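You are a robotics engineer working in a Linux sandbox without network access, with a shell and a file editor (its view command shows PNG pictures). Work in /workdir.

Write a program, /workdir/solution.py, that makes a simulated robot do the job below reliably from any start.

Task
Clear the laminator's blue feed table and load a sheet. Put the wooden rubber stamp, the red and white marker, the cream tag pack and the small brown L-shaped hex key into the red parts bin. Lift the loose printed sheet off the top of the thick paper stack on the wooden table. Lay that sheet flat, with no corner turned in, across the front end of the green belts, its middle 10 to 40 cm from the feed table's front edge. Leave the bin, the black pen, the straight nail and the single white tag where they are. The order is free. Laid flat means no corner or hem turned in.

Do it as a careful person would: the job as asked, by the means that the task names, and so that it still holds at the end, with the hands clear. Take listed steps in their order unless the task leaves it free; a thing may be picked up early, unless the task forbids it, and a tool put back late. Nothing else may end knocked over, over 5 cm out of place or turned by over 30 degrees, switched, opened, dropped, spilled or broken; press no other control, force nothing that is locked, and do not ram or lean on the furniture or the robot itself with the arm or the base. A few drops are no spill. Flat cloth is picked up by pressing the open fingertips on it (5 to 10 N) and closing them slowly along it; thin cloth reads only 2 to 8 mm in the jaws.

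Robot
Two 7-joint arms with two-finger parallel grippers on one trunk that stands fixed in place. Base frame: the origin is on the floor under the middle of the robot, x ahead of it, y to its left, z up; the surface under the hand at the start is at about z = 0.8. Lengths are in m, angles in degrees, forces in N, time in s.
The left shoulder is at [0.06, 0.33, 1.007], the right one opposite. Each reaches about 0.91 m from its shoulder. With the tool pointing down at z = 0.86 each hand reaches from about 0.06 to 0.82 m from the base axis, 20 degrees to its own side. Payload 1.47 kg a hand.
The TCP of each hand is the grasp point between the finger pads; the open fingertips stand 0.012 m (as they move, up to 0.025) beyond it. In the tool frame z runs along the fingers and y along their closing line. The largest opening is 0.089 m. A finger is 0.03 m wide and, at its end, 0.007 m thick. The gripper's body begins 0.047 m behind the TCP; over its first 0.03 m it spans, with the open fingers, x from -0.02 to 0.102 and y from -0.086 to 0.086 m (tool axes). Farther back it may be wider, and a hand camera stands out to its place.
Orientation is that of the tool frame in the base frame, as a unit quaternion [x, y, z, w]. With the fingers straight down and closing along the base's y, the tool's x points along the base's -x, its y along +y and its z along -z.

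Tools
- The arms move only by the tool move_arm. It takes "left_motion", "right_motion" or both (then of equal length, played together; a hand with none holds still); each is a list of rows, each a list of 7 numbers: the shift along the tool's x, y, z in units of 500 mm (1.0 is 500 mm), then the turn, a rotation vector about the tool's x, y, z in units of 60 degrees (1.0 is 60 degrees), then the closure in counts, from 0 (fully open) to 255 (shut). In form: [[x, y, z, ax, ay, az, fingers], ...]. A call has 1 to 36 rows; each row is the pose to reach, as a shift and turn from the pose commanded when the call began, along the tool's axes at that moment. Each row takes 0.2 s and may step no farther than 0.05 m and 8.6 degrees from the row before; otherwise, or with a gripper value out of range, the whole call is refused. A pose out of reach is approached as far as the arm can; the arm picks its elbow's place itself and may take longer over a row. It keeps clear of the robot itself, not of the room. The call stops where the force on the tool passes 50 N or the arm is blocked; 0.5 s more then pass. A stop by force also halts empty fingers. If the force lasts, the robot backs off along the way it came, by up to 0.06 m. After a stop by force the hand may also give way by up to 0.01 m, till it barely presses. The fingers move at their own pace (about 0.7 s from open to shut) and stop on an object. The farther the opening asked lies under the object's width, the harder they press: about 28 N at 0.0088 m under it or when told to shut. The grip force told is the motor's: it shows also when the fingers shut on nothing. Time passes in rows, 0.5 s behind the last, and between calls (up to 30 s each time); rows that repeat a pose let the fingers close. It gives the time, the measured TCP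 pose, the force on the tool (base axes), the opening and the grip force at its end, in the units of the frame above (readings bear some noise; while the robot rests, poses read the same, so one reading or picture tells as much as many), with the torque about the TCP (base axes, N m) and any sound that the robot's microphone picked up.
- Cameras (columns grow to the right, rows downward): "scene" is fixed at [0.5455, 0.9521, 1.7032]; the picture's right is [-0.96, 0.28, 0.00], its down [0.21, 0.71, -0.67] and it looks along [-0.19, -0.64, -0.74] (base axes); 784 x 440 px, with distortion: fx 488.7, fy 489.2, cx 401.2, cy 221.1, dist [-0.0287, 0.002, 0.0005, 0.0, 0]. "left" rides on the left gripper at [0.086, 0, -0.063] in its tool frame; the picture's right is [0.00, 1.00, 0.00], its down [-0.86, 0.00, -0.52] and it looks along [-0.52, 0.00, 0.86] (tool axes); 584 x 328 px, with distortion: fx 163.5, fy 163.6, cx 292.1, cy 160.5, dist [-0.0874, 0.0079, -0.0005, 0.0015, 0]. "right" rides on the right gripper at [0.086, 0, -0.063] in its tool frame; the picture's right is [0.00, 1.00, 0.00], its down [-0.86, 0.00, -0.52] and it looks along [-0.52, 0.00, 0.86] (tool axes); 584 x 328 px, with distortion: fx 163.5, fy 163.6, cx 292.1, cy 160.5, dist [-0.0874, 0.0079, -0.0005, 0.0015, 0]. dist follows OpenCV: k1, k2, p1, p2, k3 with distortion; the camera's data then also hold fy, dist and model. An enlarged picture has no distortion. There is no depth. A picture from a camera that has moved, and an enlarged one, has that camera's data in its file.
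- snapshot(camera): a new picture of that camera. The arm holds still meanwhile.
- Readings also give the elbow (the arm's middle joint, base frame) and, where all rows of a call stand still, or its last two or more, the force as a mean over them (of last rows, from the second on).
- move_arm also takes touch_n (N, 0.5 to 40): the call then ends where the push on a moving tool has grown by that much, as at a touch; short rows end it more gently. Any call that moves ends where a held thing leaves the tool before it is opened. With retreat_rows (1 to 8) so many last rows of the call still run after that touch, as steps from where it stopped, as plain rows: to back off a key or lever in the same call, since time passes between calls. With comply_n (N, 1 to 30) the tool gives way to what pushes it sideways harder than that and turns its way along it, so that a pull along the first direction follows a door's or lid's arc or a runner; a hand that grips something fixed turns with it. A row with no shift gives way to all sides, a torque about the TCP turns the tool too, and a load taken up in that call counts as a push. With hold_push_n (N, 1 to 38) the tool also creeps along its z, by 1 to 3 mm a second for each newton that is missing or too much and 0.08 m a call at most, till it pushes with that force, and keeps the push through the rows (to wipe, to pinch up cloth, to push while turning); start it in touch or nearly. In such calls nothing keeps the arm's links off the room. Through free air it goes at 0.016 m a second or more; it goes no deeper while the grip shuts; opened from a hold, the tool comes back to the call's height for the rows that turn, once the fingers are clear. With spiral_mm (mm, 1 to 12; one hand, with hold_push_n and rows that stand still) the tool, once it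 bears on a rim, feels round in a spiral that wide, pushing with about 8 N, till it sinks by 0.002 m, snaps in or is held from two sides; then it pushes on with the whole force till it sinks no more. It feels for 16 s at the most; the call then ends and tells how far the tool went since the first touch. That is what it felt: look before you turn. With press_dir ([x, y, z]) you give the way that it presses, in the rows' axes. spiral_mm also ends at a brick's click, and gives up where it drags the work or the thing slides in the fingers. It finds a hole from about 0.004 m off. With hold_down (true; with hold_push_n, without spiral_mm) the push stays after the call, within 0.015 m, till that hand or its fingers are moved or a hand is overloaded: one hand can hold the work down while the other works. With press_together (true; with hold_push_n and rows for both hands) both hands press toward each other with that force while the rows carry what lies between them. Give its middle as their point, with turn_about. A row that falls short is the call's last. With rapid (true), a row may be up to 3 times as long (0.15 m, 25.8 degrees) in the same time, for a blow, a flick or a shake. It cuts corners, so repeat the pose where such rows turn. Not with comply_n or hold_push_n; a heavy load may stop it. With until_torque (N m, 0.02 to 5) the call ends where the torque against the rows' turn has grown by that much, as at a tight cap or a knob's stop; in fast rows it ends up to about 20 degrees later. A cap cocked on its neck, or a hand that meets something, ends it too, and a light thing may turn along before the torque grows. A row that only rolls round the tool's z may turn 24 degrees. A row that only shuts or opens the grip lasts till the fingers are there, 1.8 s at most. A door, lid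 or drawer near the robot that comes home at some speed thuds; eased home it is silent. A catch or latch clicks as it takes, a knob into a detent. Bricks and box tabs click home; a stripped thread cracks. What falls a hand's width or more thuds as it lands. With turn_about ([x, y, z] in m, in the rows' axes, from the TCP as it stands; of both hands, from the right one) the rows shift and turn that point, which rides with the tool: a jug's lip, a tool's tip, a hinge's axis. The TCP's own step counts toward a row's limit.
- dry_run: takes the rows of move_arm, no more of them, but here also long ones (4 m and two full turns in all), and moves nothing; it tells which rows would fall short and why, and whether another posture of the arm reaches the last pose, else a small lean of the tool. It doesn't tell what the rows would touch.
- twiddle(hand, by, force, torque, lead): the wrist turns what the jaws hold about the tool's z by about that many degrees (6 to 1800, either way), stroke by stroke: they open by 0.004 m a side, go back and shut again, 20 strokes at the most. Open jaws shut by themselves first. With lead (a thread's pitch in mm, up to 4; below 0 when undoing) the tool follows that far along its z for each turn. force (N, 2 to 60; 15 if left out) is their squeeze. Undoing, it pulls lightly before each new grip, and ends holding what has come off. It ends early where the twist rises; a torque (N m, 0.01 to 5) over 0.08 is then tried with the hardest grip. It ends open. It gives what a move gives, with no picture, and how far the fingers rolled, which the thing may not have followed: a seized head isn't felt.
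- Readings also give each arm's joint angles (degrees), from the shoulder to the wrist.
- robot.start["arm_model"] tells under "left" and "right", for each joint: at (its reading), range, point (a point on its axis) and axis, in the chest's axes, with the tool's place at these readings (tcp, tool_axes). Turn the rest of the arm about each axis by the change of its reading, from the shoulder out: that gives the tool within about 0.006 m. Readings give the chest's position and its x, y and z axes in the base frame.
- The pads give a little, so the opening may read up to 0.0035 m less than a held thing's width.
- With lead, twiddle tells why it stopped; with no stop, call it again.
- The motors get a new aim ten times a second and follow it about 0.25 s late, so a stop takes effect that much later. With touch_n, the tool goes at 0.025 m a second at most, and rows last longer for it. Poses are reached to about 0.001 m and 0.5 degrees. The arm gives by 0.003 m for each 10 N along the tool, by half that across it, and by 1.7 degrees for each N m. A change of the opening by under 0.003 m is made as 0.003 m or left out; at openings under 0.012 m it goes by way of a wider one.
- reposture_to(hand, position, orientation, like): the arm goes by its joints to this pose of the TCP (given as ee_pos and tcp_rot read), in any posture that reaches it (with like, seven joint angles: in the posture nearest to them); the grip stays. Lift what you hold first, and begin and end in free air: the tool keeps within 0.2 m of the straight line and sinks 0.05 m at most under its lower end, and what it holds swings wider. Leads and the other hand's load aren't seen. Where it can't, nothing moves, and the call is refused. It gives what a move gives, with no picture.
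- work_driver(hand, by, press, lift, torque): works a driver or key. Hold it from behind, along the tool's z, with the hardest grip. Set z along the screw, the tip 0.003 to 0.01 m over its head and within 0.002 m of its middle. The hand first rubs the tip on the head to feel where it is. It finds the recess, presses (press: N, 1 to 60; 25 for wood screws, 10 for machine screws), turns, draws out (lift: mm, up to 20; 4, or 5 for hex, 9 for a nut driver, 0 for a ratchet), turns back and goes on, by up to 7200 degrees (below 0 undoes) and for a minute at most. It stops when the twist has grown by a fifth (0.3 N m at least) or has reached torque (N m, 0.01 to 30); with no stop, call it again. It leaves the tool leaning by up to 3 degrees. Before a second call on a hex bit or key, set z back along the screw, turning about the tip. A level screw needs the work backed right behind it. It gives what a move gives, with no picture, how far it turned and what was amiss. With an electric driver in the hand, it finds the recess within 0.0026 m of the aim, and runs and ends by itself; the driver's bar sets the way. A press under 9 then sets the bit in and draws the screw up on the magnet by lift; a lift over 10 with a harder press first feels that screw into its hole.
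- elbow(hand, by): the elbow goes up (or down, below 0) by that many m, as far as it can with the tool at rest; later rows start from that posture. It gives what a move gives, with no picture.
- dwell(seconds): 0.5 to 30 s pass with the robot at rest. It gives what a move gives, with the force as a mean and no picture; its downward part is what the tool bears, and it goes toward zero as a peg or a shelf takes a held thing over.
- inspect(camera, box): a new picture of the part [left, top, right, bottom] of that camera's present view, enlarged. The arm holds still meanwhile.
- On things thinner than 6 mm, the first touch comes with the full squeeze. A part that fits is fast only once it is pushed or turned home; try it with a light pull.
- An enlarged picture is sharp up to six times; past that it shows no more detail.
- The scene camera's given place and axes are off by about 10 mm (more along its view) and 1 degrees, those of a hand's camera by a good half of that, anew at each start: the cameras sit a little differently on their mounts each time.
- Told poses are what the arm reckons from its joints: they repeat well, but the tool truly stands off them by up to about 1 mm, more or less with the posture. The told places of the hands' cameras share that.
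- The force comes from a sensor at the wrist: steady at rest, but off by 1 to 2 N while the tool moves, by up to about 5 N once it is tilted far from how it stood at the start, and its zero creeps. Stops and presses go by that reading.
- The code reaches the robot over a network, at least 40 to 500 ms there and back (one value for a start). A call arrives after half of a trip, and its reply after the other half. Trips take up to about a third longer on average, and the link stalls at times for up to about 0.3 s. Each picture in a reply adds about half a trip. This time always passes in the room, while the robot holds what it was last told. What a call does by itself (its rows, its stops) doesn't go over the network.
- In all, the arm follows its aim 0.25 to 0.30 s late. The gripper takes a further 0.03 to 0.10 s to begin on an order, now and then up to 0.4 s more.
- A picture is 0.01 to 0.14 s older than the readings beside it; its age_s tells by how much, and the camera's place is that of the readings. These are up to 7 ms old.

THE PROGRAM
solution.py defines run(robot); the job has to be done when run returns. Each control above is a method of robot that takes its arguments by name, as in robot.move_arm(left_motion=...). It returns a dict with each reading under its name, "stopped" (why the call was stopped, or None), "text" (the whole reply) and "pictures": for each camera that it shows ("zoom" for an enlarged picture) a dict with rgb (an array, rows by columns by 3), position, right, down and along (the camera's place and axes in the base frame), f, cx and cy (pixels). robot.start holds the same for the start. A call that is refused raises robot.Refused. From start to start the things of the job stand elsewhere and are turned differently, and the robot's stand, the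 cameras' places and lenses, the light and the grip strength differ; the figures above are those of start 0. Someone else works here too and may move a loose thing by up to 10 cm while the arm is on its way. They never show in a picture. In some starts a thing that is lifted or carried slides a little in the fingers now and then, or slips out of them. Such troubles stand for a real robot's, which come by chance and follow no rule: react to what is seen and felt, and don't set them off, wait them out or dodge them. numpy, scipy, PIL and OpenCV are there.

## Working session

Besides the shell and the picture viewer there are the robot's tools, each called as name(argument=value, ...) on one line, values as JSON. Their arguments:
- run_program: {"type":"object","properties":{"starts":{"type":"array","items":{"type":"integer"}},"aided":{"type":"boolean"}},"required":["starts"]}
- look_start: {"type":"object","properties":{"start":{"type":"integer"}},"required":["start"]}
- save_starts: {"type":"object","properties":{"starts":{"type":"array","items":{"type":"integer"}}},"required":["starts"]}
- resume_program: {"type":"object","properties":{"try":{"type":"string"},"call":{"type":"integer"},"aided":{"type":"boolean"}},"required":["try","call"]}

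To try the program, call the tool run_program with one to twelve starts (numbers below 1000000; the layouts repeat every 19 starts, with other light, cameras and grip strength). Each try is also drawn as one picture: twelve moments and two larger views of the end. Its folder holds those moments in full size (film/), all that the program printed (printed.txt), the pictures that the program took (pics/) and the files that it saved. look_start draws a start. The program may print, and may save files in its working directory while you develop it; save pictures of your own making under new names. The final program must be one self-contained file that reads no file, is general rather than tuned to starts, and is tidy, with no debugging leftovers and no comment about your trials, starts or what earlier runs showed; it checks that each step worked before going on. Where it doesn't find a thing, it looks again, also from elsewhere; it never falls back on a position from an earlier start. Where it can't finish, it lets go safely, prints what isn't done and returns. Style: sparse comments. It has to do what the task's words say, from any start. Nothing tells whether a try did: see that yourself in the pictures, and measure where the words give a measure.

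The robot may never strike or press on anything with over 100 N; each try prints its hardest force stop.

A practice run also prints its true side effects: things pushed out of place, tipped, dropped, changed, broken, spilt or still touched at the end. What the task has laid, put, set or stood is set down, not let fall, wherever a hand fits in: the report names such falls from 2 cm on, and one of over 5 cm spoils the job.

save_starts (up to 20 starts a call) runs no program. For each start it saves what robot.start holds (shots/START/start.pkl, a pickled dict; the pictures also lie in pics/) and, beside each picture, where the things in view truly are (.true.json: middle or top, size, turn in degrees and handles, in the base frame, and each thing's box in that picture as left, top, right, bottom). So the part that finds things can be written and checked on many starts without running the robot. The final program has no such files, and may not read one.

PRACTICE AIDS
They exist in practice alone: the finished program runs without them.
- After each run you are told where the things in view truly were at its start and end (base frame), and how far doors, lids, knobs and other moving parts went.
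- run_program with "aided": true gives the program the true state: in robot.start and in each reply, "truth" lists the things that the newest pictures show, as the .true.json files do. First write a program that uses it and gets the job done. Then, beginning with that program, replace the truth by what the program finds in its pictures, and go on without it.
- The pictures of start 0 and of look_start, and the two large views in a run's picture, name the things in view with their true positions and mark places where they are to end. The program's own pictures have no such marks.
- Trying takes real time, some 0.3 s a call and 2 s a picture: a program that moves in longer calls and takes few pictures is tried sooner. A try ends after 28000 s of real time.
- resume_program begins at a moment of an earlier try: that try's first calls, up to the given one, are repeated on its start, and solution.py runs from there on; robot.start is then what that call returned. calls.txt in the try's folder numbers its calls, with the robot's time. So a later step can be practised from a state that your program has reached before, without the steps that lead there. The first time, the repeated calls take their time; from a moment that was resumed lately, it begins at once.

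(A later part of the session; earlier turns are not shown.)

run_program(starts=[152,153,154,155,156,157,159,164,165,166,169,184])

```text
start 152: the program ran to its end; ended at 306 s after 140 calls; force stops 0; side effects: none; picture: runs/033_start152/film.png
truly, at the start (base frame, m): rubber stamp middle [0.51, -0.108, 0.84], turned -102.0 degrees; parts bin middle [0.73, 0.11, 0.864], turned 0.0 degrees; hex key middle [0.545, 0.225, 0.803], turned 74.0 degrees; outsize tag pack middle [0.335, -0.037, 0.819], turned -83.0 degrees; marker pen middle [0.44, -0.02, 0.809], turned 0.0 degrees; printed sheet middle [0.395, 0.711, 1.048], its own corners [[0.2, 0.905, 1.048], [0.291, 0.457, 1.048], [0.59, 0.518, 1.048], [0.499, 0.966, 1.048]], 100% lying open; feed belts top [0.44, 0.115, 0.802], turned -90.0 degrees; front belt roller middle [0.254, 0.116, 0.774], turned to 0.0 degrees (shut 0.0, open 360.0)
truly, at the end (base frame, m): rubber stamp middle [0.714, 0.042, 0.844], turned 0.0 degrees; parts bin middle [0.73, 0.11, 0.864], turned 0.0 degrees; outsize tag pack middle [0.723, 0.101, 0.836], turned 7.0 degrees; marker pen middle [0.736, 0.119, 0.814], turned 120.0 degrees; printed sheet middle [0.435, 0.112, 0.802], its own corners [[0.28, 0.339, 0.802], [0.285, -0.118, 0.802], [0.59, -0.115, 0.802], [0.585, 0.342, 0.802]], 100% lying open; feed belts top [0.44, 0.115, 0.802], turned -90.0 degrees; front belt roller middle [0.254, 0.116, 0.774], turned to 0.0 degrees (shut 0.0, open 360.0)
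truly, parts that move: front belt roller turns from 0 (shut) to 360 (open) degrees: 0 at the start, 0 to 0 on the way, 0 at the end; side guide slides from 0 (shut) to 30 (open) mm: 0 at the start, 0 to 0 on the way, 0 at the end; guide clamp screw turns from 0 (shut) to 180 (open) degrees: 0 at the start, 0 to 0 on the way, 0 at the end; conveyor belts slides from 0 (shut) to 500000 (open) mm: 0 at the start, 0 to 0 on the way, 0 at the end; knee stop slides from 0 (shut) to 8 (open) mm: 0 at the start, 0 to 0 on the way, 0 at the end

start 153: the program ran to its end; ended at 336 s after 143 calls; force stops 0; side effects: none; picture: runs/033_start153/film.png
truly, at the start (base frame, m): rubber stamp middle [0.5, 0.326, 0.84], turned -81.0 degrees; parts bin middle [0.73, 0.21, 0.864], turned 0.0 degrees; hex key middle [0.587, 0.32, 0.803], turned -29.0 degrees; outsize tag pack middle [0.322, 0.209, 0.819], turned -11.0 degrees; marker pen middle [0.468, 0.05, 0.809], turned 161.0 degrees; printed sheet middle [0.395, 0.811, 1.048], its own corners [[0.2, 1.005, 1.048], [0.291, 0.557, 1.048], [0.59, 0.618, 1.048], [0.499, 1.066, 1.048]], 100% lying open; feed belts top [0.44, 0.215, 0.802], turned -90.0 degrees; guide clamp screw middle [0.5, 0.588, 0.859], turned to 0.0 degrees (shut 0.0, open 180.0); blank tag middle [0.487, 0.511, 0.8], its own corners [[0.434, 0.521, 0.8], [0.443, 0.48, 0.8], [0.539, 0.501, 0.8], [0.53, 0.542, 0.8]], 100% lying open; printed sheet bundle middle [0.395, 0.841, 1.032], turned -79.0 degrees; front belt roller middle [0.254, 0.216, 0.774], turned to 0.0 degrees (shut 0.0, open 360.0); printed sheet bundle middle [0.395, 0.841, 1.009], turned -78.0 degrees
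truly, at the end (base frame, m): rubber stamp middle [0.75, 0.252, 0.844], turned -60.0 degrees; parts bin middle [0.729, 0.211, 0.864], turned -1.0 degrees; outsize tag pack middle [0.727, 0.16, 0.823], turned -1.0 degrees; marker pen middle [0.704, 0.259, 0.815], turned 120.0 degrees; printed sheet middle [0.439, 0.213, 0.802], its own corners [[0.288, 0.443, 0.802], [0.285, -0.014, 0.802], [0.59, -0.016, 0.802], [0.593, 0.441, 0.802]], 100% lying open; feed belts top [0.44, 0.215, 0.802], turned -90.0 degrees; front belt roller middle [0.254, 0.216, 0.774], turned to 0.0 degrees (shut 0.0, open 360.0)
truly, parts that move: guide clamp screw turns from 0 (shut) to 180 (open) degrees: 0 at the start, 0 to 0 on the way, 0 at the end; front belt roller turns from 0 (shut) to 360 (open) degrees: 0 at the start, 0 to 0 on the way, 0 at the end; side guide slides from 0 (shut) to 30 (open) mm: 0 at the start, 0 to 0 on the way, 0 at the end; knee stop slides from 0 (shut) to 8 (open) mm: 0 at the start, 0 to 0 on the way, 0 at the end; conveyor belts slides from 0 (shut) to 500000 (open) mm: 0 at the start, 0 to 0 on the way, 0 at the end

start 154: the program ran to its end; ended at 318 s after 142 calls; force stops 0; side effects: none; picture: runs/033_start154/film.png
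truly, at the start (base frame, m): rubber stamp middle [0.509, 0.171, 0.84], turned -124.0 degrees; parts bin middle [0.73, 0.11, 0.864], turned 0.0 degrees; hex key middle [0.501, 0.019, 0.803], turned 103.0 degrees; outsize tag pack middle [0.326, 0.111, 0.819], turned 101.0 degrees; marker pen middle [0.403, -0.043, 0.809], turned -14.0 degrees; printed sheet middle [0.395, 0.711, 1.048], its own corners [[0.2, 0.905, 1.048], [0.291, 0.457, 1.048], [0.59, 0.518, 1.048], [0.499, 0.966, 1.048]], 100% lying open; feed belts top [0.44, 0.115, 0.802], turned -90.0 degrees
truly, at the end (base frame, m): rubber stamp middle [0.724, 0.104, 0.845], turned -62.0 degrees; parts bin middle [0.73, 0.11, 0.864], turned 0.0 degrees; outsize tag pack middle [0.718, 0.069, 0.823], turned -49.0 degrees; marker pen middle [0.763, 0.135, 0.818], turned -66.0 degrees; printed sheet middle [0.439, 0.114, 0.802], its own corners [[0.29, 0.345, 0.802], [0.283, -0.112, 0.802], [0.588, -0.116, 0.802], [0.595, 0.34, 0.802]], 100% lying open; feed belts top [0.44, 0.115, 0.802], turned -90.0 degrees; front belt roller middle [0.254, 0.116, 0.774], turned to 0.0 degrees (shut 0.0, open 360.0)
truly, parts that move: front belt roller turns from 0 (shut) to 360 (open) degrees: 0 at the start, 0 to 0 on the way, 0 at the end; side guide slides from 0 (shut) to 30 (open) mm: 0 at the start, 0 to 0 on the way, 0 at the end; guide clamp screw turns from 0 (shut) to 180 (open) degrees: 0 at the start, 0 to 0 on the way, 0 at the end; knee stop slides from 0 (shut) to 8 (open) mm: 0 at the start, 0 to 0 on the way, 0 at the end; conveyor belts slides from 0 (shut) to 500000 (open) mm: 0 at the start, 0 to 0 on the way, 0 at the end

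start 155: the program ran to its end; ended at 316 s after 139 calls; force stops 0; side effects: none; picture: runs/033_start155/film.png
truly, at the start (base frame, m): rubber stamp middle [0.53, 0.07, 0.84], turned -90.0 degrees; parts bin middle [0.73, 0.11, 0.864], turned 0.0 degrees; hex key middle [0.432, 0.107, 0.803], turned -90.0 degrees; outsize tag pack middle [0.32, 0.17, 0.819], turned -90.0 degrees; marker pen middle [0.44, -0.02, 0.809], turned 0.0 degrees; printed sheet middle [0.395, 0.711, 1.048], its own corners [[0.2, 0.905, 1.048], [0.291, 0.457, 1.048], [0.59, 0.518, 1.048], [0.499, 0.966, 1.048]], 100% lying open; feed belts top [0.44, 0.115, 0.802], turned -90.0 degrees
truly, at the end (base frame, m): rubber stamp middle [0.755, 0.153, 0.847], turned -50.0 degrees; parts bin middle [0.73, 0.11, 0.864], turned 0.0 degrees; outsize tag pack middle [0.727, 0.084, 0.823], turned 134.0 degrees; marker pen middle [0.746, 0.124, 0.816], turned 133.0 degrees; printed sheet middle [0.432, 0.116, 0.802], its own corners [[0.277, 0.342, 0.802], [0.283, -0.115, 0.802], [0.587, -0.111, 0.802], [0.582, 0.346, 0.802]], 100% lying open; feed belts top [0.44, 0.115, 0.802], turned -90.0 degrees; front belt roller middle [0.254, 0.116, 0.774], turned to 0.0 degrees (shut 0.0, open 360.0)
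truly, parts that move: front belt roller turns from 0 (shut) to 360 (open) degrees: 0 at the start, 0 to 0 on the way, 0 at the end; side guide slides from 0 (shut) to 30 (open) mm: 0 at the start, 0 to 0 on the way, 0 at the end; guide clamp screw turns from 0 (shut) to 180 (open) degrees: 0 at the start, 0 to 0 on the way, 0 at the end; conveyor belts slides from 0 (shut) to 500000 (open) mm: 0 at the start, 0 to 0 on the way, 0 at the end

start 156: the program ran to its end; ended at 294 s after 139 calls; force stops 0; side effects: none; picture: runs/033_start156/film.png
truly, at the start (base frame, m): rubber stamp middle [0.563, 0.269, 0.84], turned -76.0 degrees; parts bin middle [0.73, 0.16, 0.864], turned 0.0 degrees; hex key middle [0.417, 0.071, 0.803], turned -66.0 degrees; outsize tag pack middle [0.524, 0.213, 0.819], turned -26.0 degrees; marker pen middle [0.396, -0.002, 0.809], turned -171.0 degrees; printed sheet middle [0.395, 0.761, 1.048], its own corners [[0.2, 0.955, 1.048], [0.291, 0.507, 1.048], [0.59, 0.568, 1.048], [0.499, 1.016, 1.048]], 100% lying open; feed belts top [0.44, 0.165, 0.802], turned -90.0 degrees; printed sheet bundle middle [0.394, 0.791, 1.032], turned -79.0 degrees; printed sheet bundle middle [0.395, 0.791, 1.009], turned -78.0 degrees; printed sheet bundle middle [0.396, 0.791, 0.987], turned -79.0 degrees; printed sheet bundle middle [0.395, 0.791, 0.964], turned -79.0 degrees; printed sheet bundle middle [0.395, 0.791, 0.941], turned -79.0 degrees; front belt roller middle [0.254, 0.166, 0.774], turned to 0.0 degrees (shut 0.0, open 360.0)
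truly, at the end (base frame, m): rubber stamp middle [0.714, 0.098, 0.844], turned -6.0 degrees; parts bin middle [0.73, 0.16, 0.864], turned 0.0 degrees; hex key middle [0.749, 0.181, 0.807], turned -31.0 degrees; outsize tag pack middle [0.723, 0.158, 0.836], turned -4.0 degrees; marker pen middle [0.738, 0.171, 0.814], turned 117.0 degrees; printed sheet middle [0.426, 0.165, 0.802], its own corners [[0.265, 0.388, 0.802], [0.282, -0.069, 0.802], [0.587, -0.057, 0.802], [0.57, 0.4, 0.802]], 100% lying open; feed belts top [0.44, 0.165, 0.802], turned -90.0 degrees; front belt roller middle [0.254, 0.166, 0.774], turned to 0.0 degrees (shut 0.0, open 360.0)
truly, parts that move: front belt roller turns from 0 (shut) to 360 (open) degrees: 0 at the start, 0 to 0 on the way, 0 at the end; side guide slides from 0 (shut) to 30 (open) mm: 0 at the start, 0 to 0 on the way, 0 at the end; guide clamp screw turns from 0 (shut) to 180 (open) degrees: 0 at the start, 0 to 0 on the way, 0 at the end; conveyor belts slides from 0 (shut) to 500000 (open) mm: 0 at the start, 0 to 0 on the way, 0 at the end

start 157: the program ran to its end; ended at 344 s after 141 calls; force stops 0; side effects: none; picture: runs/033_start157/film.png
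truly, at the start (base frame, m): rubber stamp middle [0.502, 0.271, 0.84], turned -150.0 degrees; parts bin middle [0.73, 0.16, 0.864], turned 0.0 degrees; hex key middle [0.423, 0.274, 0.803], turned -165.0 degrees; outsize tag pack middle [0.367, 0.372, 0.819], turned 165.0 degrees; marker pen middle [0.381, 0.019, 0.809], turned -6.0 degrees; printed sheet middle [0.395, 0.761, 1.048], its own corners [[0.2, 0.955, 1.048], [0.291, 0.507, 1.048], [0.59, 0.568, 1.048], [0.499, 1.016, 1.048]], 100% lying open; feed belts top [0.44, 0.165, 0.802], turned -90.0 degrees; guide clamp screw middle [0.5, 0.538, 0.859], turned to 0.0 degrees (shut 0.0, open 180.0); printed sheet bundle middle [0.394, 0.791, 1.032], turned -79.0 degrees; printed sheet bundle middle [0.395, 0.791, 1.009], turned -78.0 degrees; printed sheet bundle middle [0.396, 0.791, 0.987], turned -79.0 degrees; printed sheet bundle middle [0.395, 0.791, 0.964], turned -79.0 degrees; blank tag middle [0.487, 0.461, 0.8], its own corners [[0.434, 0.471, 0.8], [0.443, 0.43, 0.8], [0.539, 0.451, 0.8], [0.53, 0.492, 0.8]], 100% lying open; printed sheet bundle middle [0.395, 0.791, 0.941], turned -79.0 degrees; side guide middle [0.576, 0.447, 0.823], slid to 0.0 (shut 0.0, open 0.03); pen cap middle [0.551, 0.443, 0.805], turned -89.0 degrees
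truly, at the end (base frame, m): rubber stamp middle [0.711, 0.148, 0.853], turned -175.0 degrees; parts bin middle [0.73, 0.16, 0.864], turned 0.0 degrees; outsize tag pack middle [0.729, 0.111, 0.834], turned -180.0 degrees; marker pen middle [0.737, 0.171, 0.817], turned -61.0 degrees; printed sheet middle [0.437, 0.165, 0.802], its own corners [[0.287, 0.395, 0.802], [0.282, -0.062, 0.802], [0.587, -0.065, 0.802], [0.592, 0.392, 0.802]], 100% lying open; feed belts top [0.44, 0.165, 0.802], turned -90.0 degrees; front belt roller middle [0.254, 0.166, 0.774], turned to 0.0 degrees (shut 0.0, open 360.0)
truly, parts that move: guide clamp screw turns from 0 (shut) to 180 (open) degrees: 0 at the start, 0 to 0 on the way, 0 at the end; side guide slides from 0 (shut) to 30 (open) mm: 0 at the start, 0 to 0 on the way, 0 at the end; front belt roller turns from 0 (shut) to 360 (open) degrees: 0 at the start, 0 to 0 on the way, 0 at the end; conveyor belts slides from 0 (shut) to 500000 (open) mm: 0 at the start, 0 to 0 on the way, 0 at the end

start 159: the program ran to its end; ended at 314 s after 157 calls; force stops 0; side effects: none; picture: runs/033_start159/film.png
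truly, at the start (base frame, m): rubber stamp middle [0.545, 0.161, 0.84], turned 123.0 degrees; parts bin middle [0.73, 0.11, 0.864], turned 0.0 degrees; hex key middle [0.362, 0.023, 0.803], turned 131.0 degrees; outsize tag pack middle [0.433, 0.321, 0.819], turned 9.0 degrees; marker pen middle [0.447, 0.181, 0.809], turned 3.0 degrees; printed sheet middle [0.395, 0.711, 1.048], its own corners [[0.2, 0.905, 1.048], [0.291, 0.457, 1.048], [0.59, 0.518, 1.048], [0.499, 0.966, 1.048]], 100% lying open; feed belts top [0.44, 0.115, 0.802], turned -90.0 degrees; front belt roller middle [0.254, 0.116, 0.774], turned to 0.0 degrees (shut 0.0, open 360.0); printed sheet bundle middle [0.394, 0.741, 1.032], turned -79.0 degrees; printed sheet bundle middle [0.395, 0.741, 1.009], turned -78.0 degrees; printed sheet bundle middle [0.396, 0.741, 0.987], turned -79.0 degrees
truly, at the end (base frame, m): rubber stamp middle [0.733, 0.145, 0.834], turned 125.0 degrees; parts bin middle [0.73, 0.11, 0.864], turned 0.0 degrees; outsize tag pack middle [0.719, 0.082, 0.834], turned -1.0 degrees; marker pen middle [0.741, 0.117, 0.817], turned -61.0 degrees; printed sheet middle [0.437, 0.113, 0.802], its own corners [[0.287, 0.344, 0.802], [0.281, -0.113, 0.802], [0.586, -0.117, 0.802], [0.592, 0.34, 0.802]], 100% lying open; feed belts top [0.44, 0.115, 0.802], turned -90.0 degrees; front belt roller middle [0.254, 0.116, 0.774], turned to 0.0 degrees (shut 0.0, open 360.0)
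truly, parts that move: front belt roller turns from 0 (shut) to 360 (open) degrees: 0 at the start, 0 to 0 on the way, 0 at the end; side guide slides from 0 (shut) to 30 (open) mm: 0 at the start, 0 to 0 on the way, 0 at the end; guide clamp screw turns from 0 (shut) to 180 (open) degrees: 0 at the start, 0 to 0 on the way, 0 at the end; knee stop slides from 0 (shut) to 8 (open) mm: 0 at the start, 0 to 0 on the way, 0 at the end; conveyor belts slides from 0 (shut) to 500000 (open) mm: 0 at the start, 0 to 0 on the way, 0 at the end

start 164: the program ran to its end; ended at 358 s after 157 calls; force stops 0; side effects: none; picture: runs/033_start164/film.png
truly, at the start (base frame, m): rubber stamp middle [0.608, 0.113, 0.84], turned 77.0 degrees; parts bin middle [0.73, 0.11, 0.864], turned 0.0 degrees; hex key middle [0.385, -0.059, 0.803], turned -31.0 degrees; outsize tag pack middle [0.428, 0.187, 0.819], turned -124.0 degrees; marker pen middle [0.531, -0.029, 0.809], turned 7.0 degrees; printed sheet middle [0.395, 0.711, 1.048], its own corners [[0.2, 0.905, 1.048], [0.291, 0.457, 1.048], [0.59, 0.518, 1.048], [0.499, 0.966, 1.048]], 100% lying open; feed belts top [0.44, 0.115, 0.802], turned -90.0 degrees; front belt roller middle [0.254, 0.116, 0.774], turned to 0.0 degrees (shut 0.0, open 360.0); guide clamp screw middle [0.5, 0.488, 0.859], turned to 0.0 degrees (shut 0.0, open 180.0)
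truly, at the end (base frame, m): rubber stamp middle [0.72, 0.046, 0.844], turned 93.0 degrees; parts bin middle [0.73, 0.11, 0.864], turned 0.0 degrees; hex key middle [0.75, 0.13, 0.807], turned -27.0 degrees; outsize tag pack middle [0.724, 0.103, 0.836], turned -3.0 degrees; marker pen middle [0.737, 0.117, 0.814], turned -60.0 degrees; printed sheet middle [0.431, 0.114, 0.802], its own corners [[0.275, 0.341, 0.802], [0.282, -0.116, 0.802], [0.587, -0.112, 0.802], [0.58, 0.345, 0.802]], 100% lying open; feed belts top [0.44, 0.115, 0.802], turned -90.0 degrees; front belt roller middle [0.254, 0.116, 0.774], turned to 0.0 degrees (shut 0.0, open 360.0)
truly, parts that move: front belt roller turns from 0 (shut) to 360 (open) degrees: 0 at the start, 0 to 0 on the way, 0 at the end; guide clamp screw turns from 0 (shut) to 180 (open) degrees: 0 at the start, 0 to 0 on the way, 0 at the end; side guide slides from 0 (shut) to 30 (open) mm: 0 at the start, 0 to 0 on the way, 0 at the end; knee stop slides from 0 (shut) to 8 (open) mm: 0 at the start, 0 to 0 on the way, 0 at the end; conveyor belts slides from 0 (shut) to 500000 (open) mm: 0 at the start, 0 to 0 on the way, 0 at the end

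start 165: the program ran to its end; ended at 283 s after 135 calls; force stops 0; side effects: none; picture: runs/033_start165/film.png
truly, at the start (base frame, m): rubber stamp middle [0.522, 0.218, 0.84], turned 151.0 degrees; parts bin middle [0.78, 0.06, 0.864], turned 0.0 degrees; hex key middle [0.363, 0.067, 0.803], turned -172.0 degrees; outsize tag pack middle [0.493, 0.126, 0.819], turned -165.0 degrees; marker pen middle [0.555, -0.089, 0.809], turned -27.0 degrees; printed sheet middle [0.445, 0.661, 1.048], its own corners [[0.25, 0.855, 1.048], [0.341, 0.407, 1.048], [0.64, 0.468, 1.048], [0.549, 0.916, 1.048]], 100% lying open; feed belts top [0.49, 0.065, 0.802], turned -90.0 degrees; front belt roller middle [0.304, 0.066, 0.774], turned to 0.0 degrees (shut 0.0, open 360.0)
truly, at the end (base frame, m): rubber stamp middle [0.766, 0.013, 0.844], turned 113.0 degrees; parts bin middle [0.78, 0.06, 0.864], turned 0.0 degrees; outsize tag pack middle [0.78, 0.084, 0.834], turned 138.0 degrees; marker pen middle [0.822, 0.049, 0.817], turned -74.0 degrees; printed sheet middle [0.428, 0.065, 0.802], its own corners [[0.283, 0.299, 0.802], [0.268, -0.158, 0.802], [0.572, -0.168, 0.802], [0.588, 0.289, 0.802]], 100% lying open; feed belts top [0.49, 0.065, 0.802], turned -90.0 degrees; front belt roller middle [0.304, 0.066, 0.774], turned to 0.0 degrees (shut 0.0, open 360.0)
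truly, parts that move: front belt roller turns from 0 (shut) to 360 (open) degrees: 0 at the start, 0 to 0 on the way, 0 at the end; side guide slides from 0 (shut) to 30 (open) mm: 0 at the start, 0 to 0 on the way, 0 at the end; guide clamp screw turns from 0 (shut) to 180 (open) degrees: 0 at the start, 0 to 0 on the way, 0 at the end; conveyor belts slides from 0 (shut) to 500000 (open) mm: 0 at the start, 0 to 0 on the way, 0 at the end

start 166: the program ran to its end; ended at 408 s after 177 calls; force stops 0; side effects: none; picture: runs/033_start166/film.png
truly, at the start (base frame, m): rubber stamp middle [0.492, 0.156, 0.84], turned 6.0 degrees; parts bin middle [0.73, 0.16, 0.864], turned 0.0 degrees; hex key middle [0.444, 0.373, 0.803], turned -96.0 degrees; outsize tag pack middle [0.394, 0.22, 0.819], turned 22.0 degrees; marker pen middle [0.548, 0.03, 0.809], turned 1.0 degrees; printed sheet middle [0.395, 0.761, 1.048], its own corners [[0.2, 0.955, 1.048], [0.291, 0.507, 1.048], [0.59, 0.568, 1.048], [0.499, 1.016, 1.048]], 100% lying open; feed belts top [0.44, 0.165, 0.802], turned -90.0 degrees; printed sheet bundle middle [0.394, 0.791, 1.032], turned -79.0 degrees; printed sheet bundle middle [0.395, 0.791, 1.009], turned -78.0 degrees; guide clamp screw middle [0.5, 0.538, 0.859], turned to 0.0 degrees (shut 0.0, open 180.0); printed sheet bundle middle [0.396, 0.791, 0.987], turned -79.0 degrees; printed sheet bundle middle [0.395, 0.792, 0.964], turned -79.0 degrees; printed sheet bundle middle [0.395, 0.791, 0.941], turned -79.0 degrees; blank tag middle [0.486, 0.461, 0.8], its own corners [[0.434, 0.471, 0.8], [0.443, 0.43, 0.8], [0.539, 0.451, 0.8], [0.53, 0.492, 0.8]], 100% lying open; side guide middle [0.575, 0.447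, 0.823], slid to 0.0 (shut 0.0, open 0.03); pen cap middle [0.551, 0.443, 0.805], turned -89.0 degrees
truly, at the end (base frame, m): rubber stamp middle [0.713, 0.142, 0.854], turned -2.0 degrees; parts bin middle [0.73, 0.16, 0.864], turned 0.0 degrees; hex key middle [0.728, 0.198, 0.807], turned 154.0 degrees; outsize tag pack middle [0.721, 0.106, 0.833], turned -1.0 degrees; marker pen middle [0.737, 0.163, 0.817], turned -60.0 degrees; printed sheet middle [0.438, 0.164, 0.802], its own corners [[0.287, 0.393, 0.802], [0.284, -0.064, 0.802], [0.589, -0.066, 0.802], [0.592, 0.391, 0.802]], 100% lying open; feed belts top [0.44, 0.165, 0.802], turned -90.0 degrees; front belt roller middle [0.254, 0.166, 0.774], turned to 0.0 degrees (shut 0.0, open 360.0)
truly, parts that move: guide clamp screw turns from 0 (shut) to 180 (open) degrees: 0 at the start, 0 to 0 on the way, 0 at the end; side guide slides from 0 (shut) to 30 (open) mm: 0 at the start, 0 to 0 on the way, 0 at the end; front belt roller turns from 0 (shut) to 360 (open) degrees: 0 at the start, 0 to 0 on the way, 0 at the end; knee stop slides from 0 (shut) to 8 (open) mm: 0 at the start, 0 to 0 on the way, 0 at the end; conveyor belts slides from 0 (shut) to 500000 (open) mm: 0 at the start, 0 to 0 on the way, 0 at the end

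start 169: the program ran to its end; ended at 305 s after 138 calls; force stops 0; side effects: none; picture: runs/033_start169/film.png
truly, at the start (base frame, m): rubber stamp middle [0.425, 0.182, 0.84], turned -6.0 degrees; parts bin middle [0.73, 0.11, 0.864], turned 0.0 degrees; hex key middle [0.432, 0.016, 0.803], turned 179.0 degrees; outsize tag pack middle [0.47, 0.277, 0.819], turned 170.0 degrees; marker pen middle [0.354, -0.059, 0.809], turned 4.0 degrees; printed sheet middle [0.395, 0.711, 1.048], its own corners [[0.2, 0.905, 1.048], [0.291, 0.457, 1.048], [0.59, 0.518, 1.048], [0.499, 0.966, 1.048]], 100% lying open; feed belts top [0.44, 0.115, 0.802], turned -90.0 degrees
truly, at the end (base frame, m): rubber stamp middle [0.732, 0.097, 0.845], turned -48.0 degrees; parts bin middle [0.73, 0.11, 0.864], turned 0.0 degrees; outsize tag pack middle [0.723, 0.064, 0.823], turned 132.0 degrees; marker pen middle [0.756, 0.141, 0.813], turned 125.0 degrees; printed sheet middle [0.434, 0.113, 0.802], its own corners [[0.279, 0.34, 0.802], [0.284, -0.117, 0.802], [0.589, -0.114, 0.802], [0.584, 0.343, 0.802]], 100% lying open; feed belts top [0.44, 0.115, 0.802], turned -90.0 degrees; front belt roller middle [0.254, 0.116, 0.774], turned to 0.0 degrees (shut 0.0, open 360.0)
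truly, parts that move: front belt roller turns from 0 (shut) to 360 (open) degrees: 0 at the start, 0 to 0 on the way, 0 at the end; side guide slides from 0 (shut) to 30 (open) mm: 0 at the start, 0 to 0 on the way, 0 at the end; guide clamp screw turns from 0 (shut) to 180 (open) degrees: 0 at the start, 0 to 0 on the way, 0 at the end; conveyor belts slides from 0 (shut) to 500000 (open) mm: 0 at the start, 0 to 0 on the way, 0 at the end

start 184: the program ran to its end; ended at 309 s after 148 calls; force stops 0; side effects: none; picture: runs/033_start184/film.png
truly, at the start (base frame, m): rubber stamp middle [0.522, 0.218, 0.84], turned 151.0 degrees; parts bin middle [0.78, 0.06, 0.864], turned 0.0 degrees; hex key middle [0.363, 0.067, 0.803], turned -172.0 degrees; outsize tag pack middle [0.493, 0.126, 0.819], turned -165.0 degrees; marker pen middle [0.555, -0.089, 0.809], turned -27.0 degrees; printed sheet middle [0.445, 0.661, 1.048], its own corners [[0.25, 0.855, 1.048], [0.341, 0.407, 1.048], [0.64, 0.468, 1.048], [0.549, 0.916, 1.048]], 100% lying open; feed belts top [0.49, 0.065, 0.802], turned -90.0 degrees; front belt roller middle [0.304, 0.066, 0.774], turned to 0.0 degrees (shut 0.0, open 360.0); guide clamp screw middle [0.55, 0.438, 0.859], turned to 0.0 degrees (shut 0.0, open 180.0)
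truly, at the end (base frame, m): rubber stamp middle [0.822, 0.067, 0.848], turned 106.0 degrees; parts bin middle [0.78, 0.06, 0.864], turned 0.0 degrees; outsize tag pack middle [0.753, 0.062, 0.823], turned 106.0 degrees; marker pen middle [0.789, 0.033, 0.815], turned -73.0 degrees; printed sheet middle [0.429, 0.063, 0.802], its own corners [[0.286, 0.298, 0.802], [0.268, -0.159, 0.802], [0.572, -0.171, 0.802], [0.591, 0.285, 0.802]], 100% lying open; feed belts top [0.49, 0.065, 0.802], turned -90.0 degrees; front belt roller middle [0.304, 0.066, 0.774], turned to 0.0 degrees (shut 0.0, open 360.0)
truly, parts that move: front belt roller turns from 0 (shut) to 360 (open) degrees: 0 at the start, 0 to 0 on the way, 0 at the end; guide clamp screw turns from 0 (shut) to 180 (open) degrees: 0 at the start, 0 to 0 on the way, 0 at the end; side guide slides from 0 (shut) to 30 (open) mm: 0 at the start, 0 to 0 on the way, 0 at the end; conveyor belts slides from 0 (shut) to 500000 (open) mm: 0 at the start, 0 to 0 on the way, 0 at the end
```

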